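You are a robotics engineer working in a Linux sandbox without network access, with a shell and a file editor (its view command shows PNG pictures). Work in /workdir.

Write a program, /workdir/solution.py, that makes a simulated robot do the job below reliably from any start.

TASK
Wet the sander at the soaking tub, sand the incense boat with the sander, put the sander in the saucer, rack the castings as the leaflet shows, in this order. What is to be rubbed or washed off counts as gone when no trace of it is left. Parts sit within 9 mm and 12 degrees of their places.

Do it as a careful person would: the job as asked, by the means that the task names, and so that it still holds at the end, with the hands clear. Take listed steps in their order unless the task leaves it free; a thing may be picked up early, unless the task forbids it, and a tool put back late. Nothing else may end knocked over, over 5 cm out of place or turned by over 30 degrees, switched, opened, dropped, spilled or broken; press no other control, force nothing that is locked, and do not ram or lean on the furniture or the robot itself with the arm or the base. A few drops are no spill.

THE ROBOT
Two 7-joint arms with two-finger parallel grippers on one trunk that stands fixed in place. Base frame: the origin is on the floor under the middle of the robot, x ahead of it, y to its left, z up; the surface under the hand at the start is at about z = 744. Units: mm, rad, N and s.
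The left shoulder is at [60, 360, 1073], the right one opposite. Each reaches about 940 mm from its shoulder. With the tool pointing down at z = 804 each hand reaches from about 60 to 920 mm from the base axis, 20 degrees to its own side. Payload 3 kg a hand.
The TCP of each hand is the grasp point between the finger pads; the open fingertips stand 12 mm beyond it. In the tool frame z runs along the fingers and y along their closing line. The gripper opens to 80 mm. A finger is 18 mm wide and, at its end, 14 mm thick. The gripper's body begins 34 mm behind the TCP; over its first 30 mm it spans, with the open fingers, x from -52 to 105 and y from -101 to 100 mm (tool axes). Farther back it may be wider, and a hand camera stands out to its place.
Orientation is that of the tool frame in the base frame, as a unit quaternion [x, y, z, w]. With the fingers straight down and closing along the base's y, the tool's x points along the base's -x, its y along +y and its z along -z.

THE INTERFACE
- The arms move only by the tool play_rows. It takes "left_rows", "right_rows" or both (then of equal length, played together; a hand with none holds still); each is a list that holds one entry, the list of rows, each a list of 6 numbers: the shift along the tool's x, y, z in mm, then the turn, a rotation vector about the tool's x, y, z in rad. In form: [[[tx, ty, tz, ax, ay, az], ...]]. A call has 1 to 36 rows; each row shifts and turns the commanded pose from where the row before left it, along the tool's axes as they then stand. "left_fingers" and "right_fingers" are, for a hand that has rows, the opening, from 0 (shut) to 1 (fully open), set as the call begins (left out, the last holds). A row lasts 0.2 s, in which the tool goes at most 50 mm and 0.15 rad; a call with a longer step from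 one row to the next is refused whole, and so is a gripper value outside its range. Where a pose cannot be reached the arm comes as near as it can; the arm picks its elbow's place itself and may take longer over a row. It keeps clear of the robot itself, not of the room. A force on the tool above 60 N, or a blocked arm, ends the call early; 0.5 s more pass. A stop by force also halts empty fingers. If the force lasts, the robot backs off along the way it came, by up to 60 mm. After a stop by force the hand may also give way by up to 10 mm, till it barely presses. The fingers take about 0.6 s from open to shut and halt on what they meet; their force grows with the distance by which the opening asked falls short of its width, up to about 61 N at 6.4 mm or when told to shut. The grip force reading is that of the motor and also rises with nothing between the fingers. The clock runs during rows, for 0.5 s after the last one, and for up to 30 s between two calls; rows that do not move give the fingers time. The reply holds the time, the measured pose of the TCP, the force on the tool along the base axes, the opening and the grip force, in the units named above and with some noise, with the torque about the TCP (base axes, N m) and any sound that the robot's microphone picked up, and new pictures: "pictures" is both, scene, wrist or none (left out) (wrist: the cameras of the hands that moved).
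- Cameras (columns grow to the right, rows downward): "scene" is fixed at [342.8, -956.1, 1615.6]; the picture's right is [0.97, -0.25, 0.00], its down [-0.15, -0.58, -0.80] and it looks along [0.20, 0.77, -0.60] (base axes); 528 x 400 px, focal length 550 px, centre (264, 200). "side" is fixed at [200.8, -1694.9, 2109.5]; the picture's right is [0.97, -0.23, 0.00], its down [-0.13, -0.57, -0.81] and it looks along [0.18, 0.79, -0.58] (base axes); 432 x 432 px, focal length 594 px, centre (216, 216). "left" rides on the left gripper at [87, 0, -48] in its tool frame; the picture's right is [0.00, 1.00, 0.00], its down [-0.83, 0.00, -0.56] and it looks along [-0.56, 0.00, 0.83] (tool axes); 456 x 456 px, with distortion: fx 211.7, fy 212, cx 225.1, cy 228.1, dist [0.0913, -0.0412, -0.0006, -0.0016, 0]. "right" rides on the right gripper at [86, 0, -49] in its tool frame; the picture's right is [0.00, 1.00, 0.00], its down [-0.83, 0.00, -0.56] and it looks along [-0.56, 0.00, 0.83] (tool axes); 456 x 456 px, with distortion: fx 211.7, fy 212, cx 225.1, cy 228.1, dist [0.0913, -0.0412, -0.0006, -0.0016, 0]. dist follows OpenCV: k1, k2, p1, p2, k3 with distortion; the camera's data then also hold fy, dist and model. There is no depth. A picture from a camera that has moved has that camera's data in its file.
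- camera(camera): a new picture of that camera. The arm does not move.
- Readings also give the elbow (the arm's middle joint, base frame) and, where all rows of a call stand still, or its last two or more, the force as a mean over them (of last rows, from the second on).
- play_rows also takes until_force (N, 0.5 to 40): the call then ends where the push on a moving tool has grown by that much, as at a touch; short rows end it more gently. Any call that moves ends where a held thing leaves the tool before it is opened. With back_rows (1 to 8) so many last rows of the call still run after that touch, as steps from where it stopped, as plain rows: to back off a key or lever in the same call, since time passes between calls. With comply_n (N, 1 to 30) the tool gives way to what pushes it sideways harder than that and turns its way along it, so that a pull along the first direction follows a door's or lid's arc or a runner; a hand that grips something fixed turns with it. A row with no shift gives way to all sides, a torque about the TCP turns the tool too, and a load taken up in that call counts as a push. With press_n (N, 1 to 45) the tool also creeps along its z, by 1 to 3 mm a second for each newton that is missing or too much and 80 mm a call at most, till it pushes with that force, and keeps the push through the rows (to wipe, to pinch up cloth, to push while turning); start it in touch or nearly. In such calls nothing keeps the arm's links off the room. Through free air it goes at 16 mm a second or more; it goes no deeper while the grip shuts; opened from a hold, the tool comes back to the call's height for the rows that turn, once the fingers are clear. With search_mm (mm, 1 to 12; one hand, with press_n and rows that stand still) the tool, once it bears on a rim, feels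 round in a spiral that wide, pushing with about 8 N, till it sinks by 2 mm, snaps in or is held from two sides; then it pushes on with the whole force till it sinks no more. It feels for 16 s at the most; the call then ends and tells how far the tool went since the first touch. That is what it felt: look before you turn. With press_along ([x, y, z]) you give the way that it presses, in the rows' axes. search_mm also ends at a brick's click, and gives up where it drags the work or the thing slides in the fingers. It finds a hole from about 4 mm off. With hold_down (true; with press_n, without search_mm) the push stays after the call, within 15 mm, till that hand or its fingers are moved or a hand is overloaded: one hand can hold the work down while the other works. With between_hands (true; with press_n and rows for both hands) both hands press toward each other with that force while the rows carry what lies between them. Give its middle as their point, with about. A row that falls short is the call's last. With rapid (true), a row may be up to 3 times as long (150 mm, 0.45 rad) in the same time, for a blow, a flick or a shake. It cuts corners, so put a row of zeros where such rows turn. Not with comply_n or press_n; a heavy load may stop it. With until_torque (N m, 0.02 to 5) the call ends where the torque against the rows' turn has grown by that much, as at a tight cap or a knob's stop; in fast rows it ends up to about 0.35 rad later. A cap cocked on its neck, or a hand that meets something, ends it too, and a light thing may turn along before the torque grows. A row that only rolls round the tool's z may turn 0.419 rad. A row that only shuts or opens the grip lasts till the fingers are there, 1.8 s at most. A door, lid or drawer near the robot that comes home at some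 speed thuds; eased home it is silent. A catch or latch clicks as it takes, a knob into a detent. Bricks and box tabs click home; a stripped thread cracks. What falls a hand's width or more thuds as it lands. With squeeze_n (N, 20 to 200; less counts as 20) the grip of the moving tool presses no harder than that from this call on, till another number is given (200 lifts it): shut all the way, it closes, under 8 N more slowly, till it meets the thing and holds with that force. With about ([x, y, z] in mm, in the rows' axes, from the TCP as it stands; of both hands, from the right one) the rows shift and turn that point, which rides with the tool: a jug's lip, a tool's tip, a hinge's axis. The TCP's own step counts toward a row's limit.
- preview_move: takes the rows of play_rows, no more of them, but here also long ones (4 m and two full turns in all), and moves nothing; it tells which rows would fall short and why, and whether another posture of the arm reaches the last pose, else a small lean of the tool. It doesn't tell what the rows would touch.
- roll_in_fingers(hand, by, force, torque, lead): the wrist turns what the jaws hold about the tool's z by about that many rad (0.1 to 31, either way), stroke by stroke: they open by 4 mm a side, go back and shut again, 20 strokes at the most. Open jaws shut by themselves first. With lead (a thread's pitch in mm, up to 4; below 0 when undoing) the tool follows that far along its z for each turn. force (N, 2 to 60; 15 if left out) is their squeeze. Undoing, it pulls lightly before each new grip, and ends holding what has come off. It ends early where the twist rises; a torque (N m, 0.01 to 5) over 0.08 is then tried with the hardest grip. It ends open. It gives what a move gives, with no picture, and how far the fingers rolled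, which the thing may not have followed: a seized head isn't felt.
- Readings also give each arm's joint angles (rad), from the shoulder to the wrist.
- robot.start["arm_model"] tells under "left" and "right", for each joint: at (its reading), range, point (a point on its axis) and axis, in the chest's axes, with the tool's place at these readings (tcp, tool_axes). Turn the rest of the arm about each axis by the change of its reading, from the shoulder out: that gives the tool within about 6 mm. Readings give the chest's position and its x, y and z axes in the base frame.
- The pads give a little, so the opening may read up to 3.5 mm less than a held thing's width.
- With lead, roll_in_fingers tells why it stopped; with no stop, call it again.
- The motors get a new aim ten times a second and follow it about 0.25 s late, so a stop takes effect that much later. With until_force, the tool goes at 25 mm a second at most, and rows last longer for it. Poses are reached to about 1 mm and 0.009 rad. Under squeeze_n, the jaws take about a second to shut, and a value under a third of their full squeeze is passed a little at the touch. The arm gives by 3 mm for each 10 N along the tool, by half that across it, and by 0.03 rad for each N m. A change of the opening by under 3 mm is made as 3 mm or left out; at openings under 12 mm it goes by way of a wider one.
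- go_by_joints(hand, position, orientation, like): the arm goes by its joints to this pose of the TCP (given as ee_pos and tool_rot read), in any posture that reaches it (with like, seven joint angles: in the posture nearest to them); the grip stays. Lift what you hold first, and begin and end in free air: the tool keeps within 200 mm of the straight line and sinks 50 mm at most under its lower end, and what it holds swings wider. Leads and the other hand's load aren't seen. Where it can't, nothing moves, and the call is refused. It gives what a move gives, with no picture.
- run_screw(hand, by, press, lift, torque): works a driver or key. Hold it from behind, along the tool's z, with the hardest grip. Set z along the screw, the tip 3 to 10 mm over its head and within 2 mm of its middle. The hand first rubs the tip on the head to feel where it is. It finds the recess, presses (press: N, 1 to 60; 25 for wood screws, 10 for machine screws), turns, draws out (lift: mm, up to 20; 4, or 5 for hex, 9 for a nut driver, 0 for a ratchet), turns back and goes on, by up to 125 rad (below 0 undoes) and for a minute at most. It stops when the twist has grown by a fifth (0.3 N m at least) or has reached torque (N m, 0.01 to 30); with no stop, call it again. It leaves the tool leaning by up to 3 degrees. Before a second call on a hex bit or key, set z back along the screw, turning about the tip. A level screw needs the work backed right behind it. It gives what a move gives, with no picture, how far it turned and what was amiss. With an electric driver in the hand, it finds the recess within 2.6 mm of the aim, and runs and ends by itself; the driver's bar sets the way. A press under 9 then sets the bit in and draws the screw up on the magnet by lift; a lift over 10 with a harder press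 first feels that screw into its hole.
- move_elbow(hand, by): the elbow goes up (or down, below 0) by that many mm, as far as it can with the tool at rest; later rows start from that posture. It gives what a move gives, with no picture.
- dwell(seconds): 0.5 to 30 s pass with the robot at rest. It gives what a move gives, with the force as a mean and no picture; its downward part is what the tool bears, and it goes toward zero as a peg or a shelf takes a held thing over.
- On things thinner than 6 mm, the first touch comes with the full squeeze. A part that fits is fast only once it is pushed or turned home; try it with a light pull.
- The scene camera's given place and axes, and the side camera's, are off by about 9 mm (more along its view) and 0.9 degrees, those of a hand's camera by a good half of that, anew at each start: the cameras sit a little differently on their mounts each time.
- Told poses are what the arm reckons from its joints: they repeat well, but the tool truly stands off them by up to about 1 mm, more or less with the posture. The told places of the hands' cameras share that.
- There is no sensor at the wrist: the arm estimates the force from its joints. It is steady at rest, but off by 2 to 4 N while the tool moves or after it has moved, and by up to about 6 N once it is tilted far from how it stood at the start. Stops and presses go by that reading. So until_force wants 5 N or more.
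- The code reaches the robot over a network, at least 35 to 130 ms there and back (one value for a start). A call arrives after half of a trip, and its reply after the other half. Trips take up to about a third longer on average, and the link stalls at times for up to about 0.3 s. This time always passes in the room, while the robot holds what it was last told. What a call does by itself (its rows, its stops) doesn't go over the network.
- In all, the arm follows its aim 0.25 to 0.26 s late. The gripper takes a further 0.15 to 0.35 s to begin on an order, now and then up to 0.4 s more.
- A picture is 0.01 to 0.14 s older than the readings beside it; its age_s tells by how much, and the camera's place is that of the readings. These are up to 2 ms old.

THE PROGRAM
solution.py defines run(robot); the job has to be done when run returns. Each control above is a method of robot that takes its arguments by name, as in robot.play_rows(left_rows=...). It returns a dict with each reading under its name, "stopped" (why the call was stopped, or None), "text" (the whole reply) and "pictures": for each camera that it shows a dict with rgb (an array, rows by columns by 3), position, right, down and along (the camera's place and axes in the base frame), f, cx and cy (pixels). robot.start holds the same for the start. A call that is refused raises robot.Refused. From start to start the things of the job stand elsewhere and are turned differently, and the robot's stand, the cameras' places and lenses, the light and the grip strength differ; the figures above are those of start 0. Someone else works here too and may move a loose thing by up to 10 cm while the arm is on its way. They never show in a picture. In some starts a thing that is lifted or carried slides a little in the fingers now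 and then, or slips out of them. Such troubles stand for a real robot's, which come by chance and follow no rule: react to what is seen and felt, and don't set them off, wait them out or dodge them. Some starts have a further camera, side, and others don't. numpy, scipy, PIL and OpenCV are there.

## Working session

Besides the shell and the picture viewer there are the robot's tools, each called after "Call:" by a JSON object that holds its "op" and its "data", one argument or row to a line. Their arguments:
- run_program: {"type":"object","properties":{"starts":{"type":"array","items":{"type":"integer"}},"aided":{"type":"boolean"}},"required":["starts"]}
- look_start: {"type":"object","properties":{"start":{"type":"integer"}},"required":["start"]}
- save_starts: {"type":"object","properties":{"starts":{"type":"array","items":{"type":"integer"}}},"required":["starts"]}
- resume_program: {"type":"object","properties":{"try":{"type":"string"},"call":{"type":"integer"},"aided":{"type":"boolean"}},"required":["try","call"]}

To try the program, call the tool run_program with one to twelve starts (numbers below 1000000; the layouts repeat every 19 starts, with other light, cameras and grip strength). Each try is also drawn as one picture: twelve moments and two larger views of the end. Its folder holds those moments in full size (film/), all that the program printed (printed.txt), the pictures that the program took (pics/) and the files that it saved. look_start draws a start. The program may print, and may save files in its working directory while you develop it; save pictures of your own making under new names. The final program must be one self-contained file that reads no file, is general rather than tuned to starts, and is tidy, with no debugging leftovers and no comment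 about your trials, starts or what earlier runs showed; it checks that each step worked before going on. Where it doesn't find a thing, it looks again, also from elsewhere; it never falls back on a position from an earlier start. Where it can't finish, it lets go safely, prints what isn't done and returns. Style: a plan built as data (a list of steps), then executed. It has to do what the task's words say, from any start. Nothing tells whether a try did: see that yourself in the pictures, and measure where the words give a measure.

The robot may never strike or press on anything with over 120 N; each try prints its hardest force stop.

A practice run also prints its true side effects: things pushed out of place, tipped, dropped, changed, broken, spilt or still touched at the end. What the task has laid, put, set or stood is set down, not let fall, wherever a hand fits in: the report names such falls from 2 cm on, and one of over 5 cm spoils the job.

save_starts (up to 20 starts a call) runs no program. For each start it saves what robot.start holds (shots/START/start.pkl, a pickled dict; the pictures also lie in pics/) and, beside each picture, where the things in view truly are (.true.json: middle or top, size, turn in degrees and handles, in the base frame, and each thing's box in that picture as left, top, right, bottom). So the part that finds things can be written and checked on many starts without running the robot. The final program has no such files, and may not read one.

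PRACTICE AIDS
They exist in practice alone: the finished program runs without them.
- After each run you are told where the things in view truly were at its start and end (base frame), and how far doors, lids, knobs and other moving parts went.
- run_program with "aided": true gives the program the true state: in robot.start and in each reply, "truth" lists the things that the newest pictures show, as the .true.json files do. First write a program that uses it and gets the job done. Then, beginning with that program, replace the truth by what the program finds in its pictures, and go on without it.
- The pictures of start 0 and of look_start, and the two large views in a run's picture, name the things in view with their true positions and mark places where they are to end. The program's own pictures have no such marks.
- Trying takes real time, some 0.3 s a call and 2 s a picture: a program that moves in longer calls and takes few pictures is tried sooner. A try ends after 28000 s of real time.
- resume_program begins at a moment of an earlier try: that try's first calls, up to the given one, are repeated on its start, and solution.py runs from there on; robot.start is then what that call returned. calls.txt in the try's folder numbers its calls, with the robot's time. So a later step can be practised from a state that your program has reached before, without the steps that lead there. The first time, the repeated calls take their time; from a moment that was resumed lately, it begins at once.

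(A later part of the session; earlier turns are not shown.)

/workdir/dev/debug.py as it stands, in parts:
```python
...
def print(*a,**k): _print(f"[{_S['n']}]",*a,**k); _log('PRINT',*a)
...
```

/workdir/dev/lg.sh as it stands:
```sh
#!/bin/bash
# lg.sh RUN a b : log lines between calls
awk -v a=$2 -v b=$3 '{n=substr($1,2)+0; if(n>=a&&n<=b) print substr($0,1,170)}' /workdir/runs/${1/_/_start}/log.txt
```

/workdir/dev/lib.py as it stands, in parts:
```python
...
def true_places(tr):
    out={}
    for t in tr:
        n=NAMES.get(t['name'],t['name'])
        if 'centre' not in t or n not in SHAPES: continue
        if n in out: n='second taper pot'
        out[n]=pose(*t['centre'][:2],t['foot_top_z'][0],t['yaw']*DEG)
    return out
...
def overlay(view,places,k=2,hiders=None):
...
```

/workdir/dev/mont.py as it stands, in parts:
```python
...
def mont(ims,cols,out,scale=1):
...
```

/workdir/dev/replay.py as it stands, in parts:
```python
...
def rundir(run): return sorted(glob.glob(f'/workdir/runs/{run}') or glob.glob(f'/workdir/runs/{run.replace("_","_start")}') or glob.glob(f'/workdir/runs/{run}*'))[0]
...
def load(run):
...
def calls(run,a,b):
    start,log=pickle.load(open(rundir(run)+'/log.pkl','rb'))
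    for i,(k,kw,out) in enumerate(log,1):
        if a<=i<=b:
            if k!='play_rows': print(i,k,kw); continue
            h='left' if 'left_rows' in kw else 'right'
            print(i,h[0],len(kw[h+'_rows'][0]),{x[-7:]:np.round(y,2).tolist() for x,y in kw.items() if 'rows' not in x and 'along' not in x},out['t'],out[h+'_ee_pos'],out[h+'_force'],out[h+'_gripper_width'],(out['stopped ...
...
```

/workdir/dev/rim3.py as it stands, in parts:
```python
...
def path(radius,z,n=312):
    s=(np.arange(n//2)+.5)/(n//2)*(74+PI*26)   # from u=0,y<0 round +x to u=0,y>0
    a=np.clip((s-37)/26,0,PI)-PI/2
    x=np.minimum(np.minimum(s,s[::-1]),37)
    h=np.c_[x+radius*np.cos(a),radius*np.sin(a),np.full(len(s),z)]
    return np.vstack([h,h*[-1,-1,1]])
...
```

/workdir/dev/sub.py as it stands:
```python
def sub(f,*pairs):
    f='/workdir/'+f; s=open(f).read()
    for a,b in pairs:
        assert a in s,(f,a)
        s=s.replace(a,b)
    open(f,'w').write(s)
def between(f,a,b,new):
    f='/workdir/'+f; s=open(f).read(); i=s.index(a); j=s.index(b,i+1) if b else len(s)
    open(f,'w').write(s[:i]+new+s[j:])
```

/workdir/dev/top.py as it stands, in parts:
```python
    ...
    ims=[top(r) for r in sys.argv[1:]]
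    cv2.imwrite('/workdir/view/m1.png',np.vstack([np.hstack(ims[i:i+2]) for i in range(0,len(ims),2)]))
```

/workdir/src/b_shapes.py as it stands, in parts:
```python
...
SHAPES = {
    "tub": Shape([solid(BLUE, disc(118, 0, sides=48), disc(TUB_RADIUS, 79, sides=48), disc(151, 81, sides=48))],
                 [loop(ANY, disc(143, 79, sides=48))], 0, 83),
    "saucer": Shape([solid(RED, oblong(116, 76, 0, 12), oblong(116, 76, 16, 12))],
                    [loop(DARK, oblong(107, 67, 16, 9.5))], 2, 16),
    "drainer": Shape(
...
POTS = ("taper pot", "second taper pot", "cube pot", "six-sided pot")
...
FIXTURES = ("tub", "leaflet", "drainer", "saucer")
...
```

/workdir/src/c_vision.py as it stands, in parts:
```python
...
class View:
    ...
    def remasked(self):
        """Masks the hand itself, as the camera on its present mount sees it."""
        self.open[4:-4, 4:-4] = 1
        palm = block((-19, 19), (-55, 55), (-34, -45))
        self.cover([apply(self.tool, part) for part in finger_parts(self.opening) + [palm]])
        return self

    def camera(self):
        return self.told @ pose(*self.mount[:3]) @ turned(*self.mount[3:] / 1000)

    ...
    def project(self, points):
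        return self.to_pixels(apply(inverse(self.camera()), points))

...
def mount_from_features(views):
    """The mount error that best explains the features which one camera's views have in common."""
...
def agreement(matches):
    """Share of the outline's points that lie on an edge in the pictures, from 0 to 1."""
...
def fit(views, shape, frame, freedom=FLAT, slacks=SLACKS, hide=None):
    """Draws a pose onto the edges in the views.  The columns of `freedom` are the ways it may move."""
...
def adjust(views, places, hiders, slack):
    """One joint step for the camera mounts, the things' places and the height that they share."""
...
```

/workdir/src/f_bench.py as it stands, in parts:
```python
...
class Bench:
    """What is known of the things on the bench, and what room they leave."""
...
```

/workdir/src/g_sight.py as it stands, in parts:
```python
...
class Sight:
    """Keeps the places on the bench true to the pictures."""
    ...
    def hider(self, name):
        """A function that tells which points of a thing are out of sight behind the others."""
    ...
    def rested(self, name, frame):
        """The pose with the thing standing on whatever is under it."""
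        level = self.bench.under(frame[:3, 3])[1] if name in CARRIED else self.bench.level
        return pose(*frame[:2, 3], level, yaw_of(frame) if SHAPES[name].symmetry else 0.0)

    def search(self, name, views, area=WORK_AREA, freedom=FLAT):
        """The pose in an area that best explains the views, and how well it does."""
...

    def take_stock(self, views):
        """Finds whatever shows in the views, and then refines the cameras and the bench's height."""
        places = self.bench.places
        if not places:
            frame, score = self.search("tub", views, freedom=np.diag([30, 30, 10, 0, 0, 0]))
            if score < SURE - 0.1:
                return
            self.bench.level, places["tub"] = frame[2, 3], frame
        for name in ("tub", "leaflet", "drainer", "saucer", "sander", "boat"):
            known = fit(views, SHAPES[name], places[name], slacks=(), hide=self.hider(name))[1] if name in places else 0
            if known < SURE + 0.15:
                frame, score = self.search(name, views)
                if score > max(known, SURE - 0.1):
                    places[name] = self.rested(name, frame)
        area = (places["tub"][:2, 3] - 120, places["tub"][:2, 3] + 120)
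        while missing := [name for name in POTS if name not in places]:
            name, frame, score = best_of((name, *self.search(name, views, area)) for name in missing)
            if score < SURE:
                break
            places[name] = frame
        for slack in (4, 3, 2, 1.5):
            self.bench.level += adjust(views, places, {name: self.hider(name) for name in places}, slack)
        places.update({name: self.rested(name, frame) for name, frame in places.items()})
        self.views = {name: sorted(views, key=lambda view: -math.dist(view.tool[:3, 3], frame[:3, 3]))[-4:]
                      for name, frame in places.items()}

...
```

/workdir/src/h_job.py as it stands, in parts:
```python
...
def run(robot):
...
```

Call:
{"op": "run_program", "data": {
  "starts": [2,5,10,14,15,17,18,0],
  "aided": true
}}

```text
start 2: the program ran to its end; ended at 464 s after 194 calls; force stops 0; side effects: none; picture: runs/023_start2/film.png
truly, at the start (base frame, mm): sander middle [552.0, 19.0, 766.0], turned 152.0 degrees; soaking tub middle [626.0, 256.0, 787.0], turned 100.0 degrees; incense boat middle [762.0, 40.0, 756.0], turned -122.0 degrees; saucer top [561.0, -114.0, 749.0], turned -97.0 degrees; peg drainer middle [760.0, -237.0, 782.0], turned -88.0 degrees; taper pot middle [695.0, 215.0, 784.0], turned 100.0 degrees; taper pot middle [666.0, 325.0, 784.0], turned 100.0 degrees; cube pot middle [557.0, 297.0, 772.0], turned 100.0 degrees; six-sided pot middle [585.0, 187.0, 777.0], turned 100.0 degrees; saucer middle [561.0, -114.0, 754.0], turned 83.0 degrees; liner flask middle [776.0, -487.0, 800.0], turned -80.0 degrees; soap pump middle [871.0, -512.0, 808.0], turned -80.0 degrees; soap holder middle [682.0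, -564.0, 758.0], turned -80.0 degrees
truly, at the end (base frame, mm): sander middle [766.0, -274.0, 784.0], turned 96.0 degrees; soaking tub middle [626.0, 256.0, 787.0], turned 100.0 degrees; incense boat middle [763.0, 36.0, 756.0], turned -124.0 degrees; saucer top [561.0, -114.0, 749.0], turned -97.0 degrees; peg drainer middle [760.0, -237.0, 782.0], turned -88.0 degrees; taper pot middle [813.0, -68.0, 771.0], turned -172.0 degrees; taper pot middle [659.0, 177.0, 775.0], turned 115.0 degrees; cube pot middle [706.0, 302.0, 772.0], turned -165.0 degrees; six-sided pot middle [691.0, -18.0, 773.0], turned 168.0 degrees
[64] DROP taper pot [657. 187.] [668.0, 165.0, 775.0] 90 tub
[92] DROP second taper pot [722.  -1.] [752.0, -69.0, 771.0] 90 None
[120] DROP six-sided pot [682. -99.] [691.0, -18.0, 773.0] 180 None
[145] DROP cube pot [681. 189.] [706.0, 302.0, 772.0] 0 tub
[174] DROP sander [ 737. -253.] [766.0, -274.0, 784.0] 0 drainer
[185] boat Setback('the left hand fell short: stopped in row 4 (left hand): the held thing left the tool; the commanded pose is now the measured one')
[194] The job is done.

start 5: the program ran to its end; ended at 444 s after 184 calls; force stops 0; side effects: wet block on the floor; picture: runs/023_start5/film.png
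truly, at the start (base frame, mm): sander middle [565.0, 79.0, 767.0], turned 59.0 degrees; soaking tub middle [587.0, 299.0, 788.0], turned 101.0 degrees; incense boat middle [727.0, 80.0, 757.0], turned 21.0 degrees; saucer top [537.0, -95.0, 750.0], turned 102.0 degrees; peg drainer middle [729.0, -179.0, 783.0], turned -92.0 degrees; taper pot middle [657.0, 261.0, 785.0], turned 101.0 degrees; taper pot middle [625.0, 369.0, 785.0], turned 101.0 degrees; cube pot middle [517.0, 337.0, 773.0], turned 101.0 degrees; six-sided pot middle [549.0, 229.0, 778.0], turned 101.0 degrees; saucer middle [537.0, -95.0, 755.0], turned -78.0 degrees
truly, at the end (base frame, mm): sander middle [711.0, 409.0, 27.0], turned -158.0 degrees; soaking tub middle [587.0, 299.0, 788.0], turned 101.0 degrees; incense boat middle [699.0, 5.0, 757.0], turned 0.0 degrees; saucer top [537.0, -95.0, 750.0], turned 103.0 degrees; peg drainer middle [729.0, -179.0, 783.0], turned -92.0 degrees; taper pot middle [559.0, 45.0, 772.0], turned 114.0 degrees; taper pot middle [527.0, 259.0, 776.0], turned 168.0 degrees; cube pot middle [513.0, 352.0, 773.0], turned 110.0 degrees; six-sided pot middle [598.0, 315.0, 776.0], turned -3.0 degrees
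[62] DROP taper pot [568. 225.] [518.0, 286.0, 775.0] 90 tub
[88] DROP second taper pot [629.  79.] [559.0, 45.0, 772.0] 90 None
[115] DROP six-sided pot [552. 308.] [598.0, 315.0, 776.0] 90 tub
[117] cube pot AttributeError("'NoneType' object has no attribute 'hand'")
[146] sander Setback('the sander is nowhere to be seen')
[181] DROP boat [695.   6.] [699.0, 5.0, 757.0] 0 None
[184] The job is done.

start 10: the program ran to its end; ended at 369 s after 159 calls; force stops 0; side effects: wet block was dropped, not set down; picture: runs/023_start10/film.png
truly, at the start (base frame, mm): sander middle [473.0, -95.0, 750.0], turned 178.0 degrees; soaking tub middle [526.0, 217.0, 772.0], turned 105.0 degrees; incense boat middle [584.0, -40.0, 740.0], turned 57.0 degrees; saucer top [521.0, -339.0, 734.0], turned 99.0 degrees; peg drainer middle [680.0, -251.0, 766.0], turned -71.0 degrees; taper pot middle [598.0, 183.0, 768.0], turned 105.0 degrees; taper pot middle [559.0, 290.0, 768.0], turned 105.0 degrees; cube pot middle [453.0, 251.0, 756.0], turned 105.0 degrees; six-sided pot middle [492.0, 145.0, 761.0], turned 105.0 degrees; saucer middle [521.0, -339.0, 738.0], turned -81.0 degrees; liner flask middle [707.0, -517.0, 784.0], turned -77.0 degrees; drainer leaflet middle [854.0, 50.0, 863.0], turned -74.0 degrees; soap pump middle [804.0, -536.0, 792.0], turned -77.0 degrees; soap holder middle [618.0, -599.0, 742.0], turned -77.0 degrees; dispenser sleeve middle [726.0, -600.0, 773.0], turned -77.0 degrees; pump stand middle [814.0, -533.0, 769.0], turned -77.0 degrees
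truly, at the end (base frame, mm): sander middle [514.0, 35.0, 751.0], turned -89.0 degrees; soaking tub middle [525.0, 217.0, 772.0], turned 105.0 degrees; incense boat middle [607.0, -3.0, 740.0], turned 37.0 degrees; saucer top [521.0, -339.0, 734.0], turned 99.0 degrees; peg drainer middle [680.0, -251.0, 766.0], turned -71.0 degrees; taper pot middle [492.0, 218.0, 768.0], turned 78.0 degrees; taper pot middle [555.0, 149.0, 759.0], turned 19.0 degrees; cube pot middle [448.0, 253.0, 756.0], turned 102.0 degrees; six-sided pot middle [492.0, 145.0, 761.0], turned 105.0 degrees; saucer middle [521.0, -339.0, 738.0], turned -81.0 degrees
[60] DROP taper pot [540.  90.] [558.0, 150.0, 759.0] 90 tub
[85] DROP second taper pot [521. 205.] [492.0, 218.0, 768.0] 180 tub
[85] six-sided pot AttributeError("'NoneType' object has no attribute 'hand'")
[94] cube pot AttributeError("'NoneType' object has no attribute 'hand'")
[127] DROP sander [563.  19.] [514.0, 35.0, 751.0] 92 None
[157] DROP boat [585.  30.] [607.0, -3.0, 740.0] 0 None
[159] The job is done.

start 14: the program ran to its end; ended at 474 s after 202 calls; force stops 0; side effects: wet block was dropped, not set down; picture: runs/023_start14/film.png
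truly, at the start (base frame, mm): sander middle [486.0, 26.0, 759.0], turned 109.0 degrees; soaking tub middle [548.0, 253.0, 781.0], turned 103.0 degrees; incense boat middle [621.0, -10.0, 749.0], turned -119.0 degrees; saucer top [495.0, -107.0, 743.0], turned -59.0 degrees; peg drainer middle [677.0, -253.0, 775.0], turned 12.0 degrees; taper pot middle [619.0, 217.0, 777.0], turned 103.0 degrees; taper pot middle [584.0, 325.0, 777.0], turned 103.0 degrees; cube pot middle [476.0, 289.0, 765.0], turned 103.0 degrees; six-sided pot middle [512.0, 182.0, 770.0], turned 103.0 degrees; drainer leaflet middle [856.0, 106.0, 872.0], turned -77.0 degrees; saucer middle [495.0, -107.0, 747.0], turned 121.0 degrees; liner flask middle [697.0, -440.0, 793.0], turned -77.0 degrees; soap pump middle [794.0, -460.0, 801.0], turned -77.0 degrees
truly, at the end (base frame, mm): sander middle [682.0, -279.0, 778.0], turned -46.0 degrees; soaking tub middle [548.0, 253.0, 781.0], turned 103.0 degrees; incense boat middle [655.0, -86.0, 749.0], turned -177.0 degrees; saucer top [495.0, -107.0, 743.0], turned -59.0 degrees; peg drainer middle [677.0, -253.0, 775.0], turned 12.0 degrees; taper pot middle [494.0, 88.0, 764.0], turned -68.0 degrees; taper pot middle [587.0, 267.0, 777.0], turned 97.0 degrees; cube pot middle [528.0, 209.0, 765.0], turned 64.0 degrees; six-sided pot middle [602.0, 41.0, 764.0], turned -34.0 degrees
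[61] DROP taper pot [555. 243.] [587.0, 267.0, 777.0] 180 tub
[85] DROP second taper pot [591.  42.] [494.0, 88.0, 764.0] 90 None
[116] DROP six-sided pot [581.  87.] [602.0, 41.0, 764.0] 90 None
[142] DROP cube pot [550. 149.] [528.0, 209.0, 765.0] 180 tub
[173] DROP sander [ 669. -248.] [682.0, -279.0, 778.0] 92 drainer
[200] DROP boat [ 668. -184.] [655.0, -86.0, 749.0] 0 None
[202] The job is done.

start 15: the program ran to its end; ended at 363 s after 155 calls; force stops 0; side effects: none; picture: runs/023_start15/film.png
truly, at the start (base frame, mm): sander middle [602.0, -92.0, 764.0], turned -180.0 degrees; soaking tub middle [670.0, 196.0, 785.0], turned 94.0 degrees; incense boat middle [762.0, -45.0, 754.0], turned 113.0 degrees; saucer top [552.0, -199.0, 747.0], turned 104.0 degrees; peg drainer middle [734.0, -306.0, 780.0], turned -77.0 degrees; taper pot middle [735.0, 150.0, 782.0], turned 94.0 degrees; taper pot middle [717.0, 261.0, 782.0], turned 94.0 degrees; cube pot middle [605.0, 243.0, 770.0], turned 94.0 degrees; six-sided pot middle [623.0, 131.0, 775.0], turned 94.0 degrees; saucer middle [552.0, -199.0, 752.0], turned -76.0 degrees; liner flask middle [718.0, -545.0, 798.0], turned -87.0 degrees; soap holder middle [617.0, -611.0, 756.0], turned -87.0 degrees; soap pump middle [810.0, -580.0, 806.0], turned -87.0 degrees
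truly, at the end (base frame, mm): sander middle [597.0, -106.0, 764.0], turned 155.0 degrees; soaking tub middle [670.0, 196.0, 785.0], turned 94.0 degrees; incense boat middle [675.0, 108.0, 758.0], turned 2.0 degrees; saucer top [552.0, -199.0, 747.0], turned 104.0 degrees; peg drainer middle [734.0, -306.0, 780.0], turned -77.0 degrees; taper pot middle [740.0, 154.0, 782.0], turned 94.0 degrees; taper pot middle [656.0, 215.0, 772.0], turned -87.0 degrees; cube pot middle [603.0, 257.0, 770.0], turned 110.0 degrees; six-sided pot middle [622.0, 159.0, 773.0], turned 93.0 degrees
[63] DROP taper pot [628. 163.] [650.0, 195.0, 773.0] 90 tub
[70] second taper pot Setback('the left hand fell short: stopped in row 4 (left hand): the held thing left the tool; the commanded pose is now the measured one')
[102] DROP six-sided pot [684. 161.] [631.0, 137.0, 773.0] 90 tub
[104] cube pot AttributeError("'NoneType' object has no attribute 'hand'")
[120] sander Setback('the right hand fell short: stopped in row 4 (right hand): the held thing left the tool; the commanded pose is now the measured one')
[153] DROP boat [680.  88.] [675.0, 108.0, 758.0] 0 tub
[155] The job is done.

start 17: the program ran to its end; ended at 459 s after 196 calls; force stops 0; side effects: wet block was dropped, not set down; picture: runs/023_start17/film.png
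truly, at the start (base frame, mm): sander middle [532.0, -105.0, 753.0], turned -92.0 degrees; soaking tub middle [570.0, 232.0, 775.0], turned 9.0 degrees; incense boat middle [647.0, -13.0, 743.0], turned -49.0 degrees; saucer top [552.0, -235.0, 737.0], turned 107.0 degrees; peg drainer middle [730.0, -267.0, 769.0], turned -73.0 degrees; taper pot middle [529.0, 163.0, 771.0], turned 9.0 degrees; taper pot middle [639.0, 191.0, 771.0], turned 9.0 degrees; cube pot middle [611.0, 301.0, 759.0], turned 9.0 degrees; six-sided pot middle [501.0, 273.0, 764.0], turned 9.0 degrees; saucer middle [552.0, -235.0, 741.0], turned -73.0 degrees; liner flask middle [732.0, -512.0, 787.0], turned -80.0 degrees; soap pump middle [827.0, -536.0, 795.0], turned -80.0 degrees
truly, at the end (base frame, mm): sander middle [519.0, 297.0, 776.0], turned -24.0 degrees; soaking tub middle [570.0, 232.0, 775.0], turned 9.0 degrees; incense boat middle [774.0, -205.0, 761.0], turned -157.0 degrees; saucer top [552.0, -235.0, 737.0], turned 107.0 degrees; peg drainer middle [730.0, -267.0, 769.0], turned -73.0 degrees; taper pot middle [662.0, 75.0, 767.0], turned 89.0 degrees; taper pot middle [540.0, 154.0, 762.0], turned -163.0 degrees; cube pot middle [645.0, -86.0, 757.0], turned 65.0 degrees; six-sided pot middle [660.0, 256.0, 764.0], turned 129.0 degrees
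[61] DROP taper pot [587. 120.] [590.0, 175.0, 762.0] 90 tub
[87] DROP second taper pot [661.  74.] [662.0, 75.0, 767.0] 180 None
[112] DROP six-sided pot [604. 203.] [659.0, 254.0, 764.0] 0 tub
[139] DROP cube pot [ 633. -146.] [645.0, -86.0, 757.0] 90 None
[163] DROP sander [620. 100.] [519.0, 297.0, 776.0] 135 tub
[193] DROP boat [ 750. -195.] [774.0, -205.0, 761.0] 0 drainer
[196] The job is done.

start 18: the program ran to its end; ended at 360 s after 137 calls; force stops 0; side effects: wet block was dropped, not set down; picture: runs/023_start18/film.png
truly, at the start (base frame, mm): sander middle [510.0, -230.0, 754.0], turned 41.0 degrees; soaking tub middle [679.0, -38.0, 775.0], turned 74.0 degrees; incense boat middle [695.0, -320.0, 744.0], turned 176.0 degrees; saucer top [481.0, -351.0, 737.0], turned 64.0 degrees; peg drainer middle [618.0, -522.0, 770.0], turned -106.0 degrees; taper pot middle [724.0, -104.0, 772.0], turned 74.0 degrees; taper pot middle [745.0, 7.0, 772.0], turned 74.0 degrees; cube pot middle [634.0, 28.0, 760.0], turned 74.0 degrees; six-sided pot middle [613.0, -83.0, 765.0], turned 74.0 degrees; saucer middle [481.0, -351.0, 742.0], turned -116.0 degrees
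truly, at the end (base frame, mm): sander middle [492.0, -203.0, 754.0], turned -39.0 degrees; soaking tub middle [679.0, -38.0, 775.0], turned 74.0 degrees; incense boat middle [697.0, -312.0, 744.0], turned 173.0 degrees; saucer top [481.0, -351.0, 737.0], turned 64.0 degrees; peg drainer middle [618.0, -522.0, 770.0], turned -106.0 degrees; taper pot middle [724.0, -104.0, 772.0], turned 74.0 degrees; taper pot middle [745.0, 7.0, 772.0], turned 74.0 degrees; cube pot middle [625.0, -352.0, 758.0], turned -34.0 degrees; six-sided pot middle [613.0, -83.0, 765.0], turned 74.0 degrees; saucer middle [481.0, -351.0, 742.0], turned -116.0 degrees
[45] taper pot Setback('the six-sided pot is not where it was')
[72] second taper pot Setback('the six-sided pot is nowhere to be seen')
[78] six-sided pot KeyError('six-sided pot')
[110] DROP cube pot [ 664. -363.] [625.0, -352.0, 758.0] 90 None
[117] sander Setback('the right hand fell short: stopped in row 5 (right hand): the held thing left the tool; the commanded pose is now the measured one')
[130] boat Setback('the right hand fell short: stopped in row 5 (right hand): the held thing left the tool; the commanded pose is now the measured one')
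[137] The job is done.

start 0: the program ran to its end; ended at 449 s after 189 calls; force stops 0; side effects: none; picture: runs/023_start0/film.png
truly, at the start (base frame, mm): sander middle [524.0, 30.0, 764.0], turned 71.0 degrees; soaking tub middle [572.0, 300.0, 786.0], turned 105.0 degrees; incense boat middle [634.0, 92.0, 754.0], turned 9.0 degrees; saucer top [539.0, -162.0, 748.0], turned 110.0 degrees; peg drainer middle [733.0, -137.0, 780.0], turned -83.0 degrees; taper pot middle [644.0, 266.0, 782.0], turned 105.0 degrees; taper pot middle [606.0, 372.0, 782.0], turned 105.0 degrees; cube pot middle [499.0, 334.0, 770.0], turned 105.0 degrees; six-sided pot middle [538.0, 228.0, 775.0], turned 105.0 degrees; saucer middle [539.0, -162.0, 752.0], turned -70.0 degrees; liner flask middle [734.0, -427.0, 798.0], turned -79.0 degrees; drainer leaflet middle [914.0, 104.0, 877.0], turned -79.0 degrees
truly, at the end (base frame, mm): sander middle [479.0, 289.0, 788.0], turned 13.0 degrees; soaking tub middle [569.0, 305.0, 786.0], turned 105.0 degrees; incense boat middle [697.0, -95.0, 771.0], turned 119.0 degrees; saucer top [539.0, -162.0, 748.0], turned 110.0 degrees; peg drainer middle [733.0, -137.0, 780.0], turned -83.0 degrees; taper pot middle [713.0, 136.0, 769.0], turned -85.0 degrees; taper pot middle [629.0, 320.0, 782.0], turned 63.0 degrees; cube pot middle [487.0, 346.0, 770.0], turned 103.0 degrees; six-sided pot middle [602.0, 230.0, 773.0], turned -143.0 degrees
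[62] DROP taper pot [572. 313.] [619.0, 313.0, 782.0] 180 tub
[88] DROP second taper pot [682.  61.] [713.0, 136.0, 769.0] 90 None
[112] DROP six-sided pot [537. 309.] [603.0, 225.0, 773.0] 90 tub
[114] cube pot AttributeError("'NoneType' object has no attribute 'hand'")
[152] DROP sander [587. 187.] [482.0, 280.0, 787.0] 135 tub
[186] DROP boat [ 717. -149.] [697.0, -95.0, 771.0] 5 drainer
[189] The job is done.
```

```bash
cd /workdir; cat > dev/slips.py <<'EOF'
import pickle,glob,re,sys
for f in sorted(glob.glob('/workdir/runs/*/log.pkl')):
    if sys.argv[1:] and f.split('/')[-2]<sys.argv[1]: continue
    try: start,log=pickle.load(open(f,'rb'))
    except Exception as e: continue
    g={}; n=0
    for i,(k,kw,o) in enumerate(log,1):
        for h in('left','right'):
            if kw.get(h+'_fingers')==0: g[h]=(i,o['t'],o[h+'_ee_pos'],o[h+'_gripper_width']); n+=1
        if o.get('stopped') and 'left the tool' in o['stopped']:
            h='left' if 'left_rows' in kw else 'right'; a=g[h]; p=o[h+'_ee_pos']
            print(f.split('/')[-2],'call',i,'grasp#',n,'calls since',i-a[0],'dt',round(o['t']-a[1],1),re.search(r'row \d+',o['stopped']).group(),'dz',round(p[2]-a[2][2]),'dxy',round(((p[0]-a[2][0])**2+(p[1]-a[2][1])**2)**.5),'w',a[3])
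EOF
python3 dev/slips.py; dev/lg.sh 023_18 20 80 | cut -c1-400; cat /tmp/mc1.txt | grep -c ok; grep -v " ok " /tmp/mc1.txt
```

```text
019_start4 call 158 grasp# 6 calls since 0 dt 0.0 row 1 dz 0 dxy 0 w 0.0
019_start4 call 268 grasp# 10 calls since 1 dt 2.3 row 9 dz 100 dxy 153 w 50.0
019_start7 call 117 grasp# 2 calls since 1 dt 1.3 row 4 dz 80 dxy 0 w 40.1
019_start7 call 160 grasp# 5 calls since 1 dt 1.7 row 4 dz 30 dxy 56 w 54.2
019_start7 call 227 grasp# 8 calls since 1 dt 2.2 row 9 dz 30 dxy 43 w 54.2
022_start1 call 42 grasp# 1 calls since 1 dt 2.9 row 12 dz 30 dxy 29 w 54.4
022_start1 call 204 grasp# 8 calls since 1 dt 1.5 row 6 dz 31 dxy 2 w 54.4
022_start7 call 292 grasp# 11 calls since 1 dt 5.4 row 23 dz 101 dxy 328 w 49.7
023_start15 call 70 grasp# 2 calls since 1 dt 1.4 row 4 dz 98 dxy 1 w 49.9
023_start15 call 120 grasp# 4 calls since 1 dt 1.4 row 4 dz 114 dxy 1 w 40.0
023_start18 call 117 grasp# 2 calls since 1 dt 1.5 row 5 dz 128 dxy 0 w 40.0
023_start18 call 130 grasp# 3 calls since 1 dt 1.8 row 5 dz 140 dxy 1 w 54.4
023_start2 call 185 grasp# 6 calls since 1 dt 1.5 row 4 dz 108 dxy 1 w 54.8
[22 t45] stock level 736.0 tub(674.1,-36.3,736.0,0)0.45 leafl(905.3,-328.7,736.0,-100)0.78 drain(620.7,-523.1,736.0,-106)0.80 sauce(482.2,-351.9,736.0,65)0.66 sande(510.5
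[22 t45] mounts [ 2.4 -4.7  7.4 -3.8  9.4 -6.5] [ -8.   -7.3  -1.7 -13.6   1.3  -7.3]
[35 t106] stock level 734.1 tub(679.3,-39.1,734.1,0)0.66 leafl(905.5,-330.8,734.1,-101)0.80 drain(618.4,-523.5,734.1,-106)0.78 sauce(480.7,-351.5,734.1,65)0.69 sande(510.
[35 t106] mounts [ 2.4 -4.6  7.7 -1.6  8.1  0.9] [-7.4 -0.6  0.3 -6.4 -0.3 -3.4]
[38 t145]     search six-sided pot (764.8,-21.1,738.1,-141) 0.55
[38 t145]   confirm six-sided pot True (764.8,-21.1,738.1,-141) 0.55 err [151.8, 61.9, 0.1] 24.6 tilt 180
[40 t147]     search second taper pot (616.7,47.0,738.1,-4) 0.2
[40 t147]   confirm second taper pot False False False 
[42 t151]     search second taper pot (603.2,-81.5,738.1,174) 0.58
[42 t151]   confirm second taper pot True (603.2,-81.5,738.1,0) 0.58 err [-120.8, 22.5, 0.1] 0.0 tilt 180
[42 t151] take right taper pot w50 z-9 l0
[45 t165]     search six-sided pot (742.4,37.3,738.1,20) 0.62
[45 t165]   confirm six-sided pot True (742.4,37.3,738.1,20) 0.62 err [129.4, 120.3, 0.1] 5.8 tilt 180
[45 t165] PRINT taper pot Setback('the six-sided pot is not where it was')
[52 t174] take right second taper pot w50 z-9 l0
[54 t180]     search six-sided pot (783.8,38.1,738.1,-160) 0.12
[54 t180]   confirm six-sided pot False (742.4,37.3,738.1,20) 0.01 err [129.4, 120.3, 0.1] 5.8 tilt 180
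[56 t183]     search six-sided pot (756.9,7.5,738.1,-140) 0.43
[56 t183]   confirm six-sided pot False (742.4,37.3,738.1,20) 0.05 err [129.4, 120.3, 0.1] 5.8 tilt 180
[58 t187]     search six-sided pot (747.6,12.5,738.1,-165) 0.29
[58 t187]   confirm six-sided pot False (742.4,37.3,738.1,20) 0.05 err [129.4, 120.3, 0.1] 5.8 tilt 180
[60 t192]     search six-sided pot (753.1,-0.5,738.1,30) 0.23
[60 t192]   confirm six-sided pot False (742.4,37.3,738.1,20) 0.04 err [129.4, 120.3, 0.1] 5.8 tilt 180
[64 t205]     search six-sided pot (758.6,-11.7,738.1,39) 0.21
[64 t205]   confirm six-sided pot False (742.4,37.3,738.1,20) 0.04 err [129.4, 120.3, 0.1] 5.8 tilt 180
[66 t209]     search six-sided pot (756.5,7.8,738.1,44) 0.28
[66 t209]   confirm six-sided pot False (742.4,37.3,738.1,20) 0.04 err [129.4, 120.3, 0.1] 5.8 tilt 180
[70 t221]     search six-sided pot (756.4,7.9,738.1,45) 0.27
[70 t221]   confirm six-sided pot False (742.4,37.3,738.1,20) 0.04 err [129.4, 120.3, 0.1] 5.8 tilt 180
[72 t225]     search six-sided pot (756.4,7.9,738.1,45) 0.27
[72 t225]   confirm six-sided pot False (742.4,37.3,738.1,20) 0.04 err [129.4, 120.3, 0.1] 5.8 tilt 180
[72 t225]     search six-sided pot (850.8,-271.4,734.1,3) 0.35
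[72 t225]   confirm six-sided pot False False False 
[72 t225] PRINT second taper pot Setback('the six-sided pot is nowhere to be seen')
[78 t237] PRINT six-sided pot KeyError('six-sided pot')
18
9 4 FAILED legs 7 cpu 24 WAY boat:r w56 l0 c3 >(786,-261,-150) l0 c1 | sand:r w68 l30 c3 SLIP (698,-192,-14 T90) WAY FAIL sand the incense boat: no hand can bring the sander to its place
11 4 FAILED legs 9 cpu 8 >(616,-425,-1) l20 c2 | seco:l w50 l20 c2 >(620,-249,-1) l20 c2 | cube:l w48 l0 c5 SLIP (567,204,88 T90)tub WAY FAIL rack the cube pot: no hand can bring the cube pot to its place
12 4 FAILED legs 11 cpu 11 >(839,-157,-62) l20 c2 | cube:l w48 l0 c5 >(569,438,30) l0 c1 | cube:l w48 l10 c1 SLIP (620,343,97 T90)tub WAY FAIL rack the cube pot: no hand can bring the cube pot to its place
```

```bash
cd /workdir; grep stock runs/023_start18/log.txt; grep -n camera runs/023_start18/calls.txt | head -20 | awk '{printf "%s ",$1}'; cat dev/pics.py; python3 - <<'EOF'
import subprocess
ns=[l.split()[0] for l in open('/workdir/runs/023_start18/calls.txt') if l.strip().endswith('camera')]
print(ns[:20])
subprocess.run(['python3','dev/pics.py','4','023_18:'+','.join(ns[k] for k in (0,1,4,5,6,7,8,9,10,15,17,18))],check=True)
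EOF
```

```text
[22 t45] stock level 736.0 tub(674.1,-36.3,736.0,0)0.45 leafl(905.3,-328.7,736.0,-100)0.78 drain(620.7,-523.1,736.0,-106)0.80 sauce(482.2,-351.9,736.0,65)0.66 sande(510.5,-231.8,736.0,41)0.66 boat(695.5,-318.9,736.0,177)0.72
[35 t106] stock level 734.1 tub(679.3,-39.1,734.1,0)0.66 leafl(905.5,-330.8,734.1,-101)0.80 drain(618.4,-523.5,734.1,-106)0.78 sauce(480.7,-351.5,734.1,65)0.69 sande(510.0,-231.4,734.1,41)0.78 boat(695.1,-320.3,734.1,176)0.73 taper(724.1,-105.3,738.1,0)0.70 cube (634.5,26.8,738.1,74)0.67
3:3 5:5 7:7 9:9 11:11 14:14 16:16 18:18 20:20 22:22 25:25 28:28 31:31 33:33 35:35 38:38 40:40 42:42 45:45 54:54 from replay import *
# pics.py cols run:call ...
ims=[]
for a in sys.argv[2:]:
    run,cs=a.split(':')
    for c in cs.split(','):
        im=cv2.imread(picfile(rundir(run),int(c))); cv2.putText(im,f'{run} {c}',(5,448),0,0.6,(0,0,255),1); ims.append(im)
mont(ims,int(sys.argv[1]),'view/m2.png')
['3', '5', '7', '9', '11', '14', '16', '18', '20', '22', '25', '28', '31', '33', '35', '38', '40', '42', '45', '54']
```

View /workdir/view/m2.png

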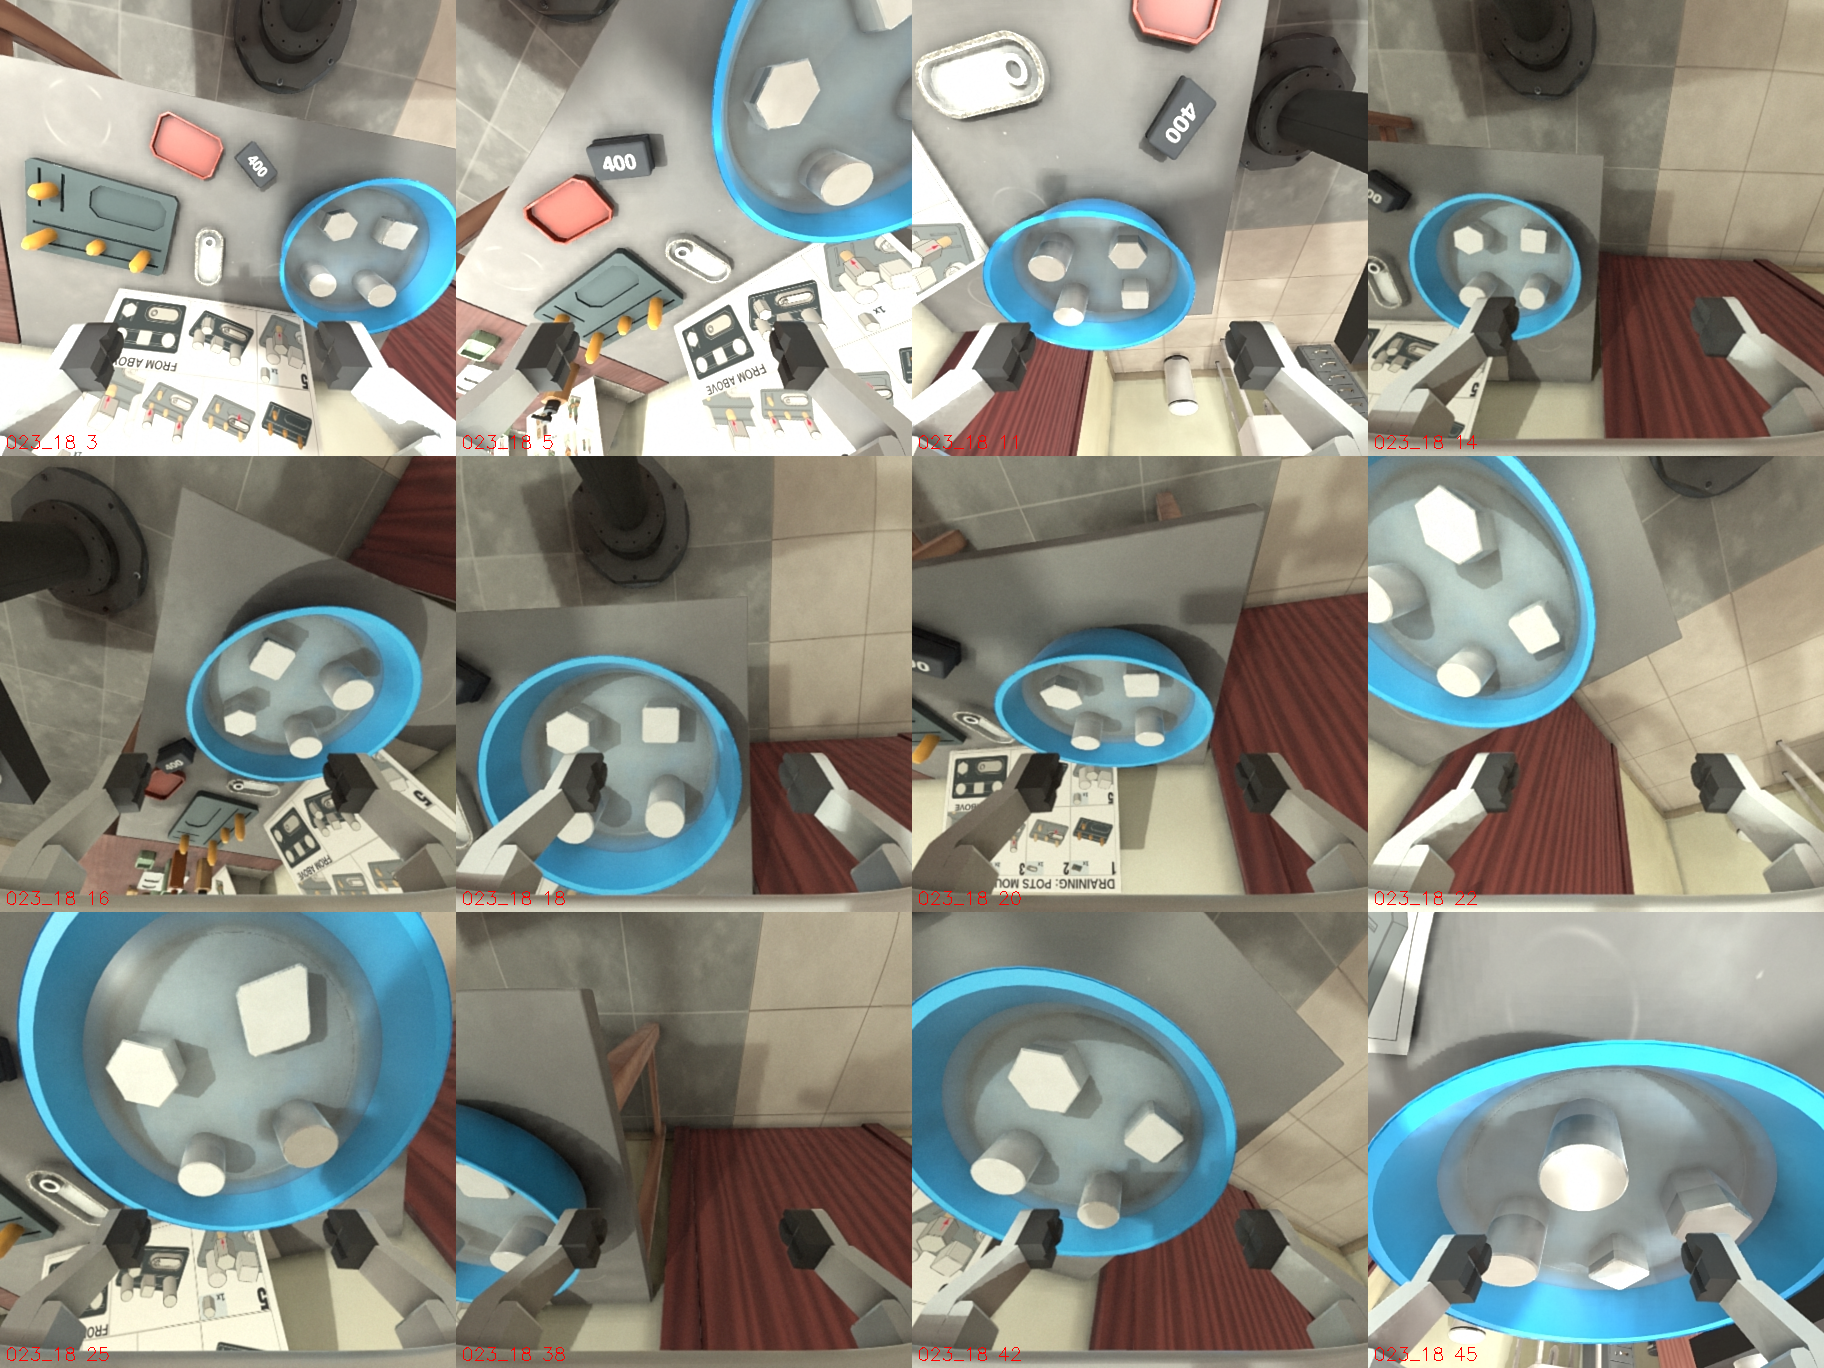

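```bash
cd /workdir; cat dev/t10.py; python3 - <<'EOF'
import sys; sys.path.insert(0,'dev')
from sub import *
sub('src/g_sight.py',
('''        for name in ("tub", "leaflet", "drainer", "saucer", "sander", "boat"):
''','''        for name in FIXTURES + ("sander", "boat"):
'''),
('''        area = (places["tub"][:2, 3] - 120, places["tub"][:2, 3] + 120)
''','''        self.refine(views, (9, 7, 5, 4, 4, 3, 3, 2))
        area = (places["tub"][:2, 3] - 120, places["tub"][:2, 3] + 120)
'''),
('''        for slack in (4, 3, 2, 1.5):
            self.bench.level += adjust(views, places, {name: self.hider(name) for name in places}, slack)
        places.update({name: self.rested(name, frame) for name, frame in places.items()})
''','''        self.refine(views, (4, 3, 2, 1.5))
'''),
('''    def take_stock(''','''    def refine(self, views, slacks):
        """Brings the cameras' mounts, the things' places and the bench's height into agreement."""
        places = self.bench.places
        for slack in slacks:
            self.bench.level += adjust(views, places, {name: self.hider(name) for name in places}, slack)
        places.update({name: self.rested(name, frame) for name, frame in places.items()})

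    def take_stock('''),
('''shows in the views, and then refines the cameras and the bench's height."""''','''shows in the views, the large things first."""'))
EOF
cat > dev/t13.py <<'EOF'
from replay import *
def survey(run,pert=0,seed=0):
    V,C,log=load(run); ns=[i for i,(k,kw,o) in enumerate(log,1) if k=='camera'][:15]; W=[V[i] for i in ns]
    rng=np.random.default_rng(seed)
    for own in (W[:5],W[5:10]):
        own[0].mount[:]=0; [v.remasked() for v in own]
        own[0].mount[:]=mount_from_features(own)+pert*rng.normal(0,[1,1,1,2,2,2]); [v.remasked() for v in own]
    m0=np.r_[W[0].mount,W[5].mount]
    B=Bench(); S=Sight(B); t=time.process_time(); S.take_stock(W[:10]); n1=len(B.places); S.take_stock(W)
    start,_=pickle.load(open(rundir(run)+'/log.pkl','rb')); tp=true_places(start['truth'])
    err=max(min(math.dist(f[:3,3],g[:3,3]) for k,g in tp.items() if k[-9:]==n[-9:]) for n,f in B.places.items() if n in tp and n not in('leaflet',)) if B.places else -1
    print(run,n1,len(B.places),'err',round(err,1),'dmount',(np.r_[W[0].mount,W[5].mount]-m0).round(0).astype(int).tolist(),' '.join(f"{fit(W,SHAPES[n],f,slacks=(),hide=S.hider(n))[1]*100:.0f}" for n,f in B.places.items()),round(time.process_time()-t),flush=True)
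if __name__=='__main__':
    for r in sys.argv[2:]: survey(r,float(sys.argv[1]))
EOF
export OMP_NUM_THREADS=1 OPENBLAS_NUM_THREADS=1; python3 dev/t13.py 0 023_18 023_0 023_2 023_5 023_10 023_14 023_15 023_17 022_12 022_9;  python3 dev/t13.py 4 023_18 023_0 023_2 023_5 023_10
```

```text
from replay import *
def survey_views(run):
    V,C,log=load(run); start=pickle.load(open(rundir(run)+'/log.pkl','rb'))[0]
    idx=[i for i,(k,kw,o) in enumerate(log,1) if k=='camera'][:15]
    views=[V[i] for i in idx]
    for own in (views[:5],views[5:10]):
        own[0].mount[:]=0; [v.remasked() for v in own]; own[0].mount[:]=mount_from_features(own)
    [v.remasked() for v in views]
    return views,true_places(start.get('truth',[]))
if __name__=='__main__':
  for run in sys.argv[1:]:
    views,T=survey_views(run); B=Bench(); S=Sight(B); old=S.search
    def se(n,*a,**k):
        t=time.time(); f,s=old(n,*a,**k); 
        if n=='tub' or len(sys.argv)==2: print('  ',n,f is not None and n in T and f[:3,3]-T[n][:3,3],round(s,2),round(time.time()-t,1))
        return f,s
    S.search=se; print(run,views[0].mount,views[5].mount)
    for k in (10,15):
        S.take_stock(views[:k]); print(k,round(B.level-T['tub'][2,3],1),{n[:5]:(round(min(drift(n,f,T[m]) for m in T if SHAPES[m] is SHAPES[n]),1),round(fit(views[:k],SHAPES[n],f,slacks=(),hide=S.hider(n))[1],2)) for n,f in B.places.items() if n in T})
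023_18 6 8 err 1.6 dmount [0, 1, 3, 6, 0, 5, 0, 8, 7, 7, -1, -4] 67 81 79 69 78 74 71 68 149
023_0 10 10 err 1.3 dmount [0, 1, -2, 2, 0, 5, 0, 0, 0, -1, 0, 2] 81 88 82 80 84 83 80 82 81 80 60
023_2 10 10 err 0.9 dmount [-1, -2, -1, -3, -1, 6, 0, 1, -2, 0, 0, 2] 82 89 84 83 92 84 84 86 81 79 57
023_5 10 10 err 1.6 dmount [0, 1, 0, 0, 1, 0, 0, -1, -2, -4, -2, 9] 77 88 78 80 84 78 82 79 77 79 61
023_10 10 10 err 1.4 dmount [0, 0, 0, 0, -1, 0, 0, -1, 0, -1, 1, 1] 78 89 82 75 81 85 81 79 78 77 64
023_14 10 10 err 1.2 dmount [-1, -3, 0, -7, 2, 0, 0, 1, -1, 3, 1, 0] 83 87 79 82 86 84 81 83 81 78 62
023_15 10 10 err 1.2 dmount [0, -1, -2, -3, 0, 2, 0, 0, 0, -1, -1, 2] 80 86 83 84 89 85 86 85 83 82 66
Still running in the background as job /tmp/bash_jobs.1000/2568c317f664 (pid 4999).  File "<stdin>", line 24
    ('''shows in the views, and then refines the cameras and the bench's height."""''','''shows in the views, the large things first."""'))
                                                                                       ^
SyntaxError: unterminated triple-quoted string literal (detected at line 24)
```

```bash
cd /workdir; kill -- -$(cat /tmp/bash_jobs.1000/2568c317f664/pid); python3 - <<'EOF'
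import sys; sys.path.insert(0,'dev')
from sub import *
sub('src/g_sight.py',
('''        for name in ("tub", "leaflet", "drainer", "saucer", "sander", "boat"):
''','''        for name in FIXTURES + ("sander", "boat"):
'''),
('''        area = (places["tub"][:2, 3] - 120, places["tub"][:2, 3] + 120)
''','''        self.refine(views, (9, 7, 5, 4, 4, 3, 3, 2))
        area = (places["tub"][:2, 3] - 120, places["tub"][:2, 3] + 120)
'''),
('''        for slack in (4, 3, 2, 1.5):
            self.bench.level += adjust(views, places, {name: self.hider(name) for name in places}, slack)
        places.update({name: self.rested(name, frame) for name, frame in places.items()})
''','''        self.refine(views, (4, 3, 2, 1.5))
'''),
('''    def take_stock(''','''    def refine(self, views, slacks):
        """Brings the cameras' mounts, the things' places and the bench's height into agreement."""
        places = self.bench.places
        for slack in slacks:
            self.bench.level += adjust(views, places, {name: self.hider(name) for name in places}, slack)
        places.update({name: self.rested(name, frame) for name, frame in places.items()})

    def take_stock('''),
("shows in the views, and then refines the cameras and the bench's height.","shows in the views, the large things first."))
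EOF
export OMP_NUM_THREADS=1 OPENBLAS_NUM_THREADS=1; timeout 280 python3 dev/t13.py 0 023_18; timeout 280 python3 dev/t13.py 4 023_0 023_2
```

```text
023_18 10 10 err 1.7 dmount [0, 1, 3, 6, 0, 4, 1, 11, 8, 11, -2, -1] 81 83 79 76 85 79 83 82 77 76 70
023_0 10 10 err 1.3 dmount [-1, 2, -4, 2, 4, 2, -5, -4, 2, 9, 5, 2] 80 88 81 80 84 83 81 80 82 80 96
023_2 10 10 err 0.9 dmount [-1, -1, -3, -4, 3, 3, -6, -3, 1, 10, 5, 2] 82 88 84 83 92 84 82 86 80 78 96
```

```bash
cd /workdir; cat > dev/drops.py <<'EOF'
from replay import *
def drops(pat='023'):
    for d in sorted(glob.glob(f'/workdir/runs/{pat}_start*/drops.pkl')):
        run=d.split('/')[-2]; V,C,log=load(run)
        for name,p,ns,places,level,tr in pickle.load(open(d,'rb')):
            yield run,V,name,p,ns,places,level,tr
def crop(v,c,name=None,f=None,size=150,hide=None):
    im=overlay(v,{name:f} if f is not None else {},2,{name:hide} if hide else None); p=v.project(np.array([c]))[0]*2
    r=int(2*62*212/np.linalg.norm(v.camera()[:3,3]-c)*1.15); im=cv2.getRectSubPix(im,(2*r,2*r),tuple(map(float,p)))
    return cv2.resize(im,(size,size),interpolation=cv2.INTER_AREA)
if __name__=='__main__':
    ims=[]
    for k,(run,V,name,p,ns,places,level,tr) in enumerate(drops()):
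        if tr['tilt']==(0 if name in POTS and 0 else -1): continue
        row=np.hstack([crop(V[n],np.array(tr['centre']),size=120) for n in ns[3:]]); cv2.putText(row,f"{k} {run[9:]} {name[:5]} {tr['tilt']}",(2,12),0,.45,(0,0,255),1); ims.append(row)
    mont(ims,3,'view/m1.png')
EOF
python3 dev/drops.py && echo ok
```

```text
ok
```

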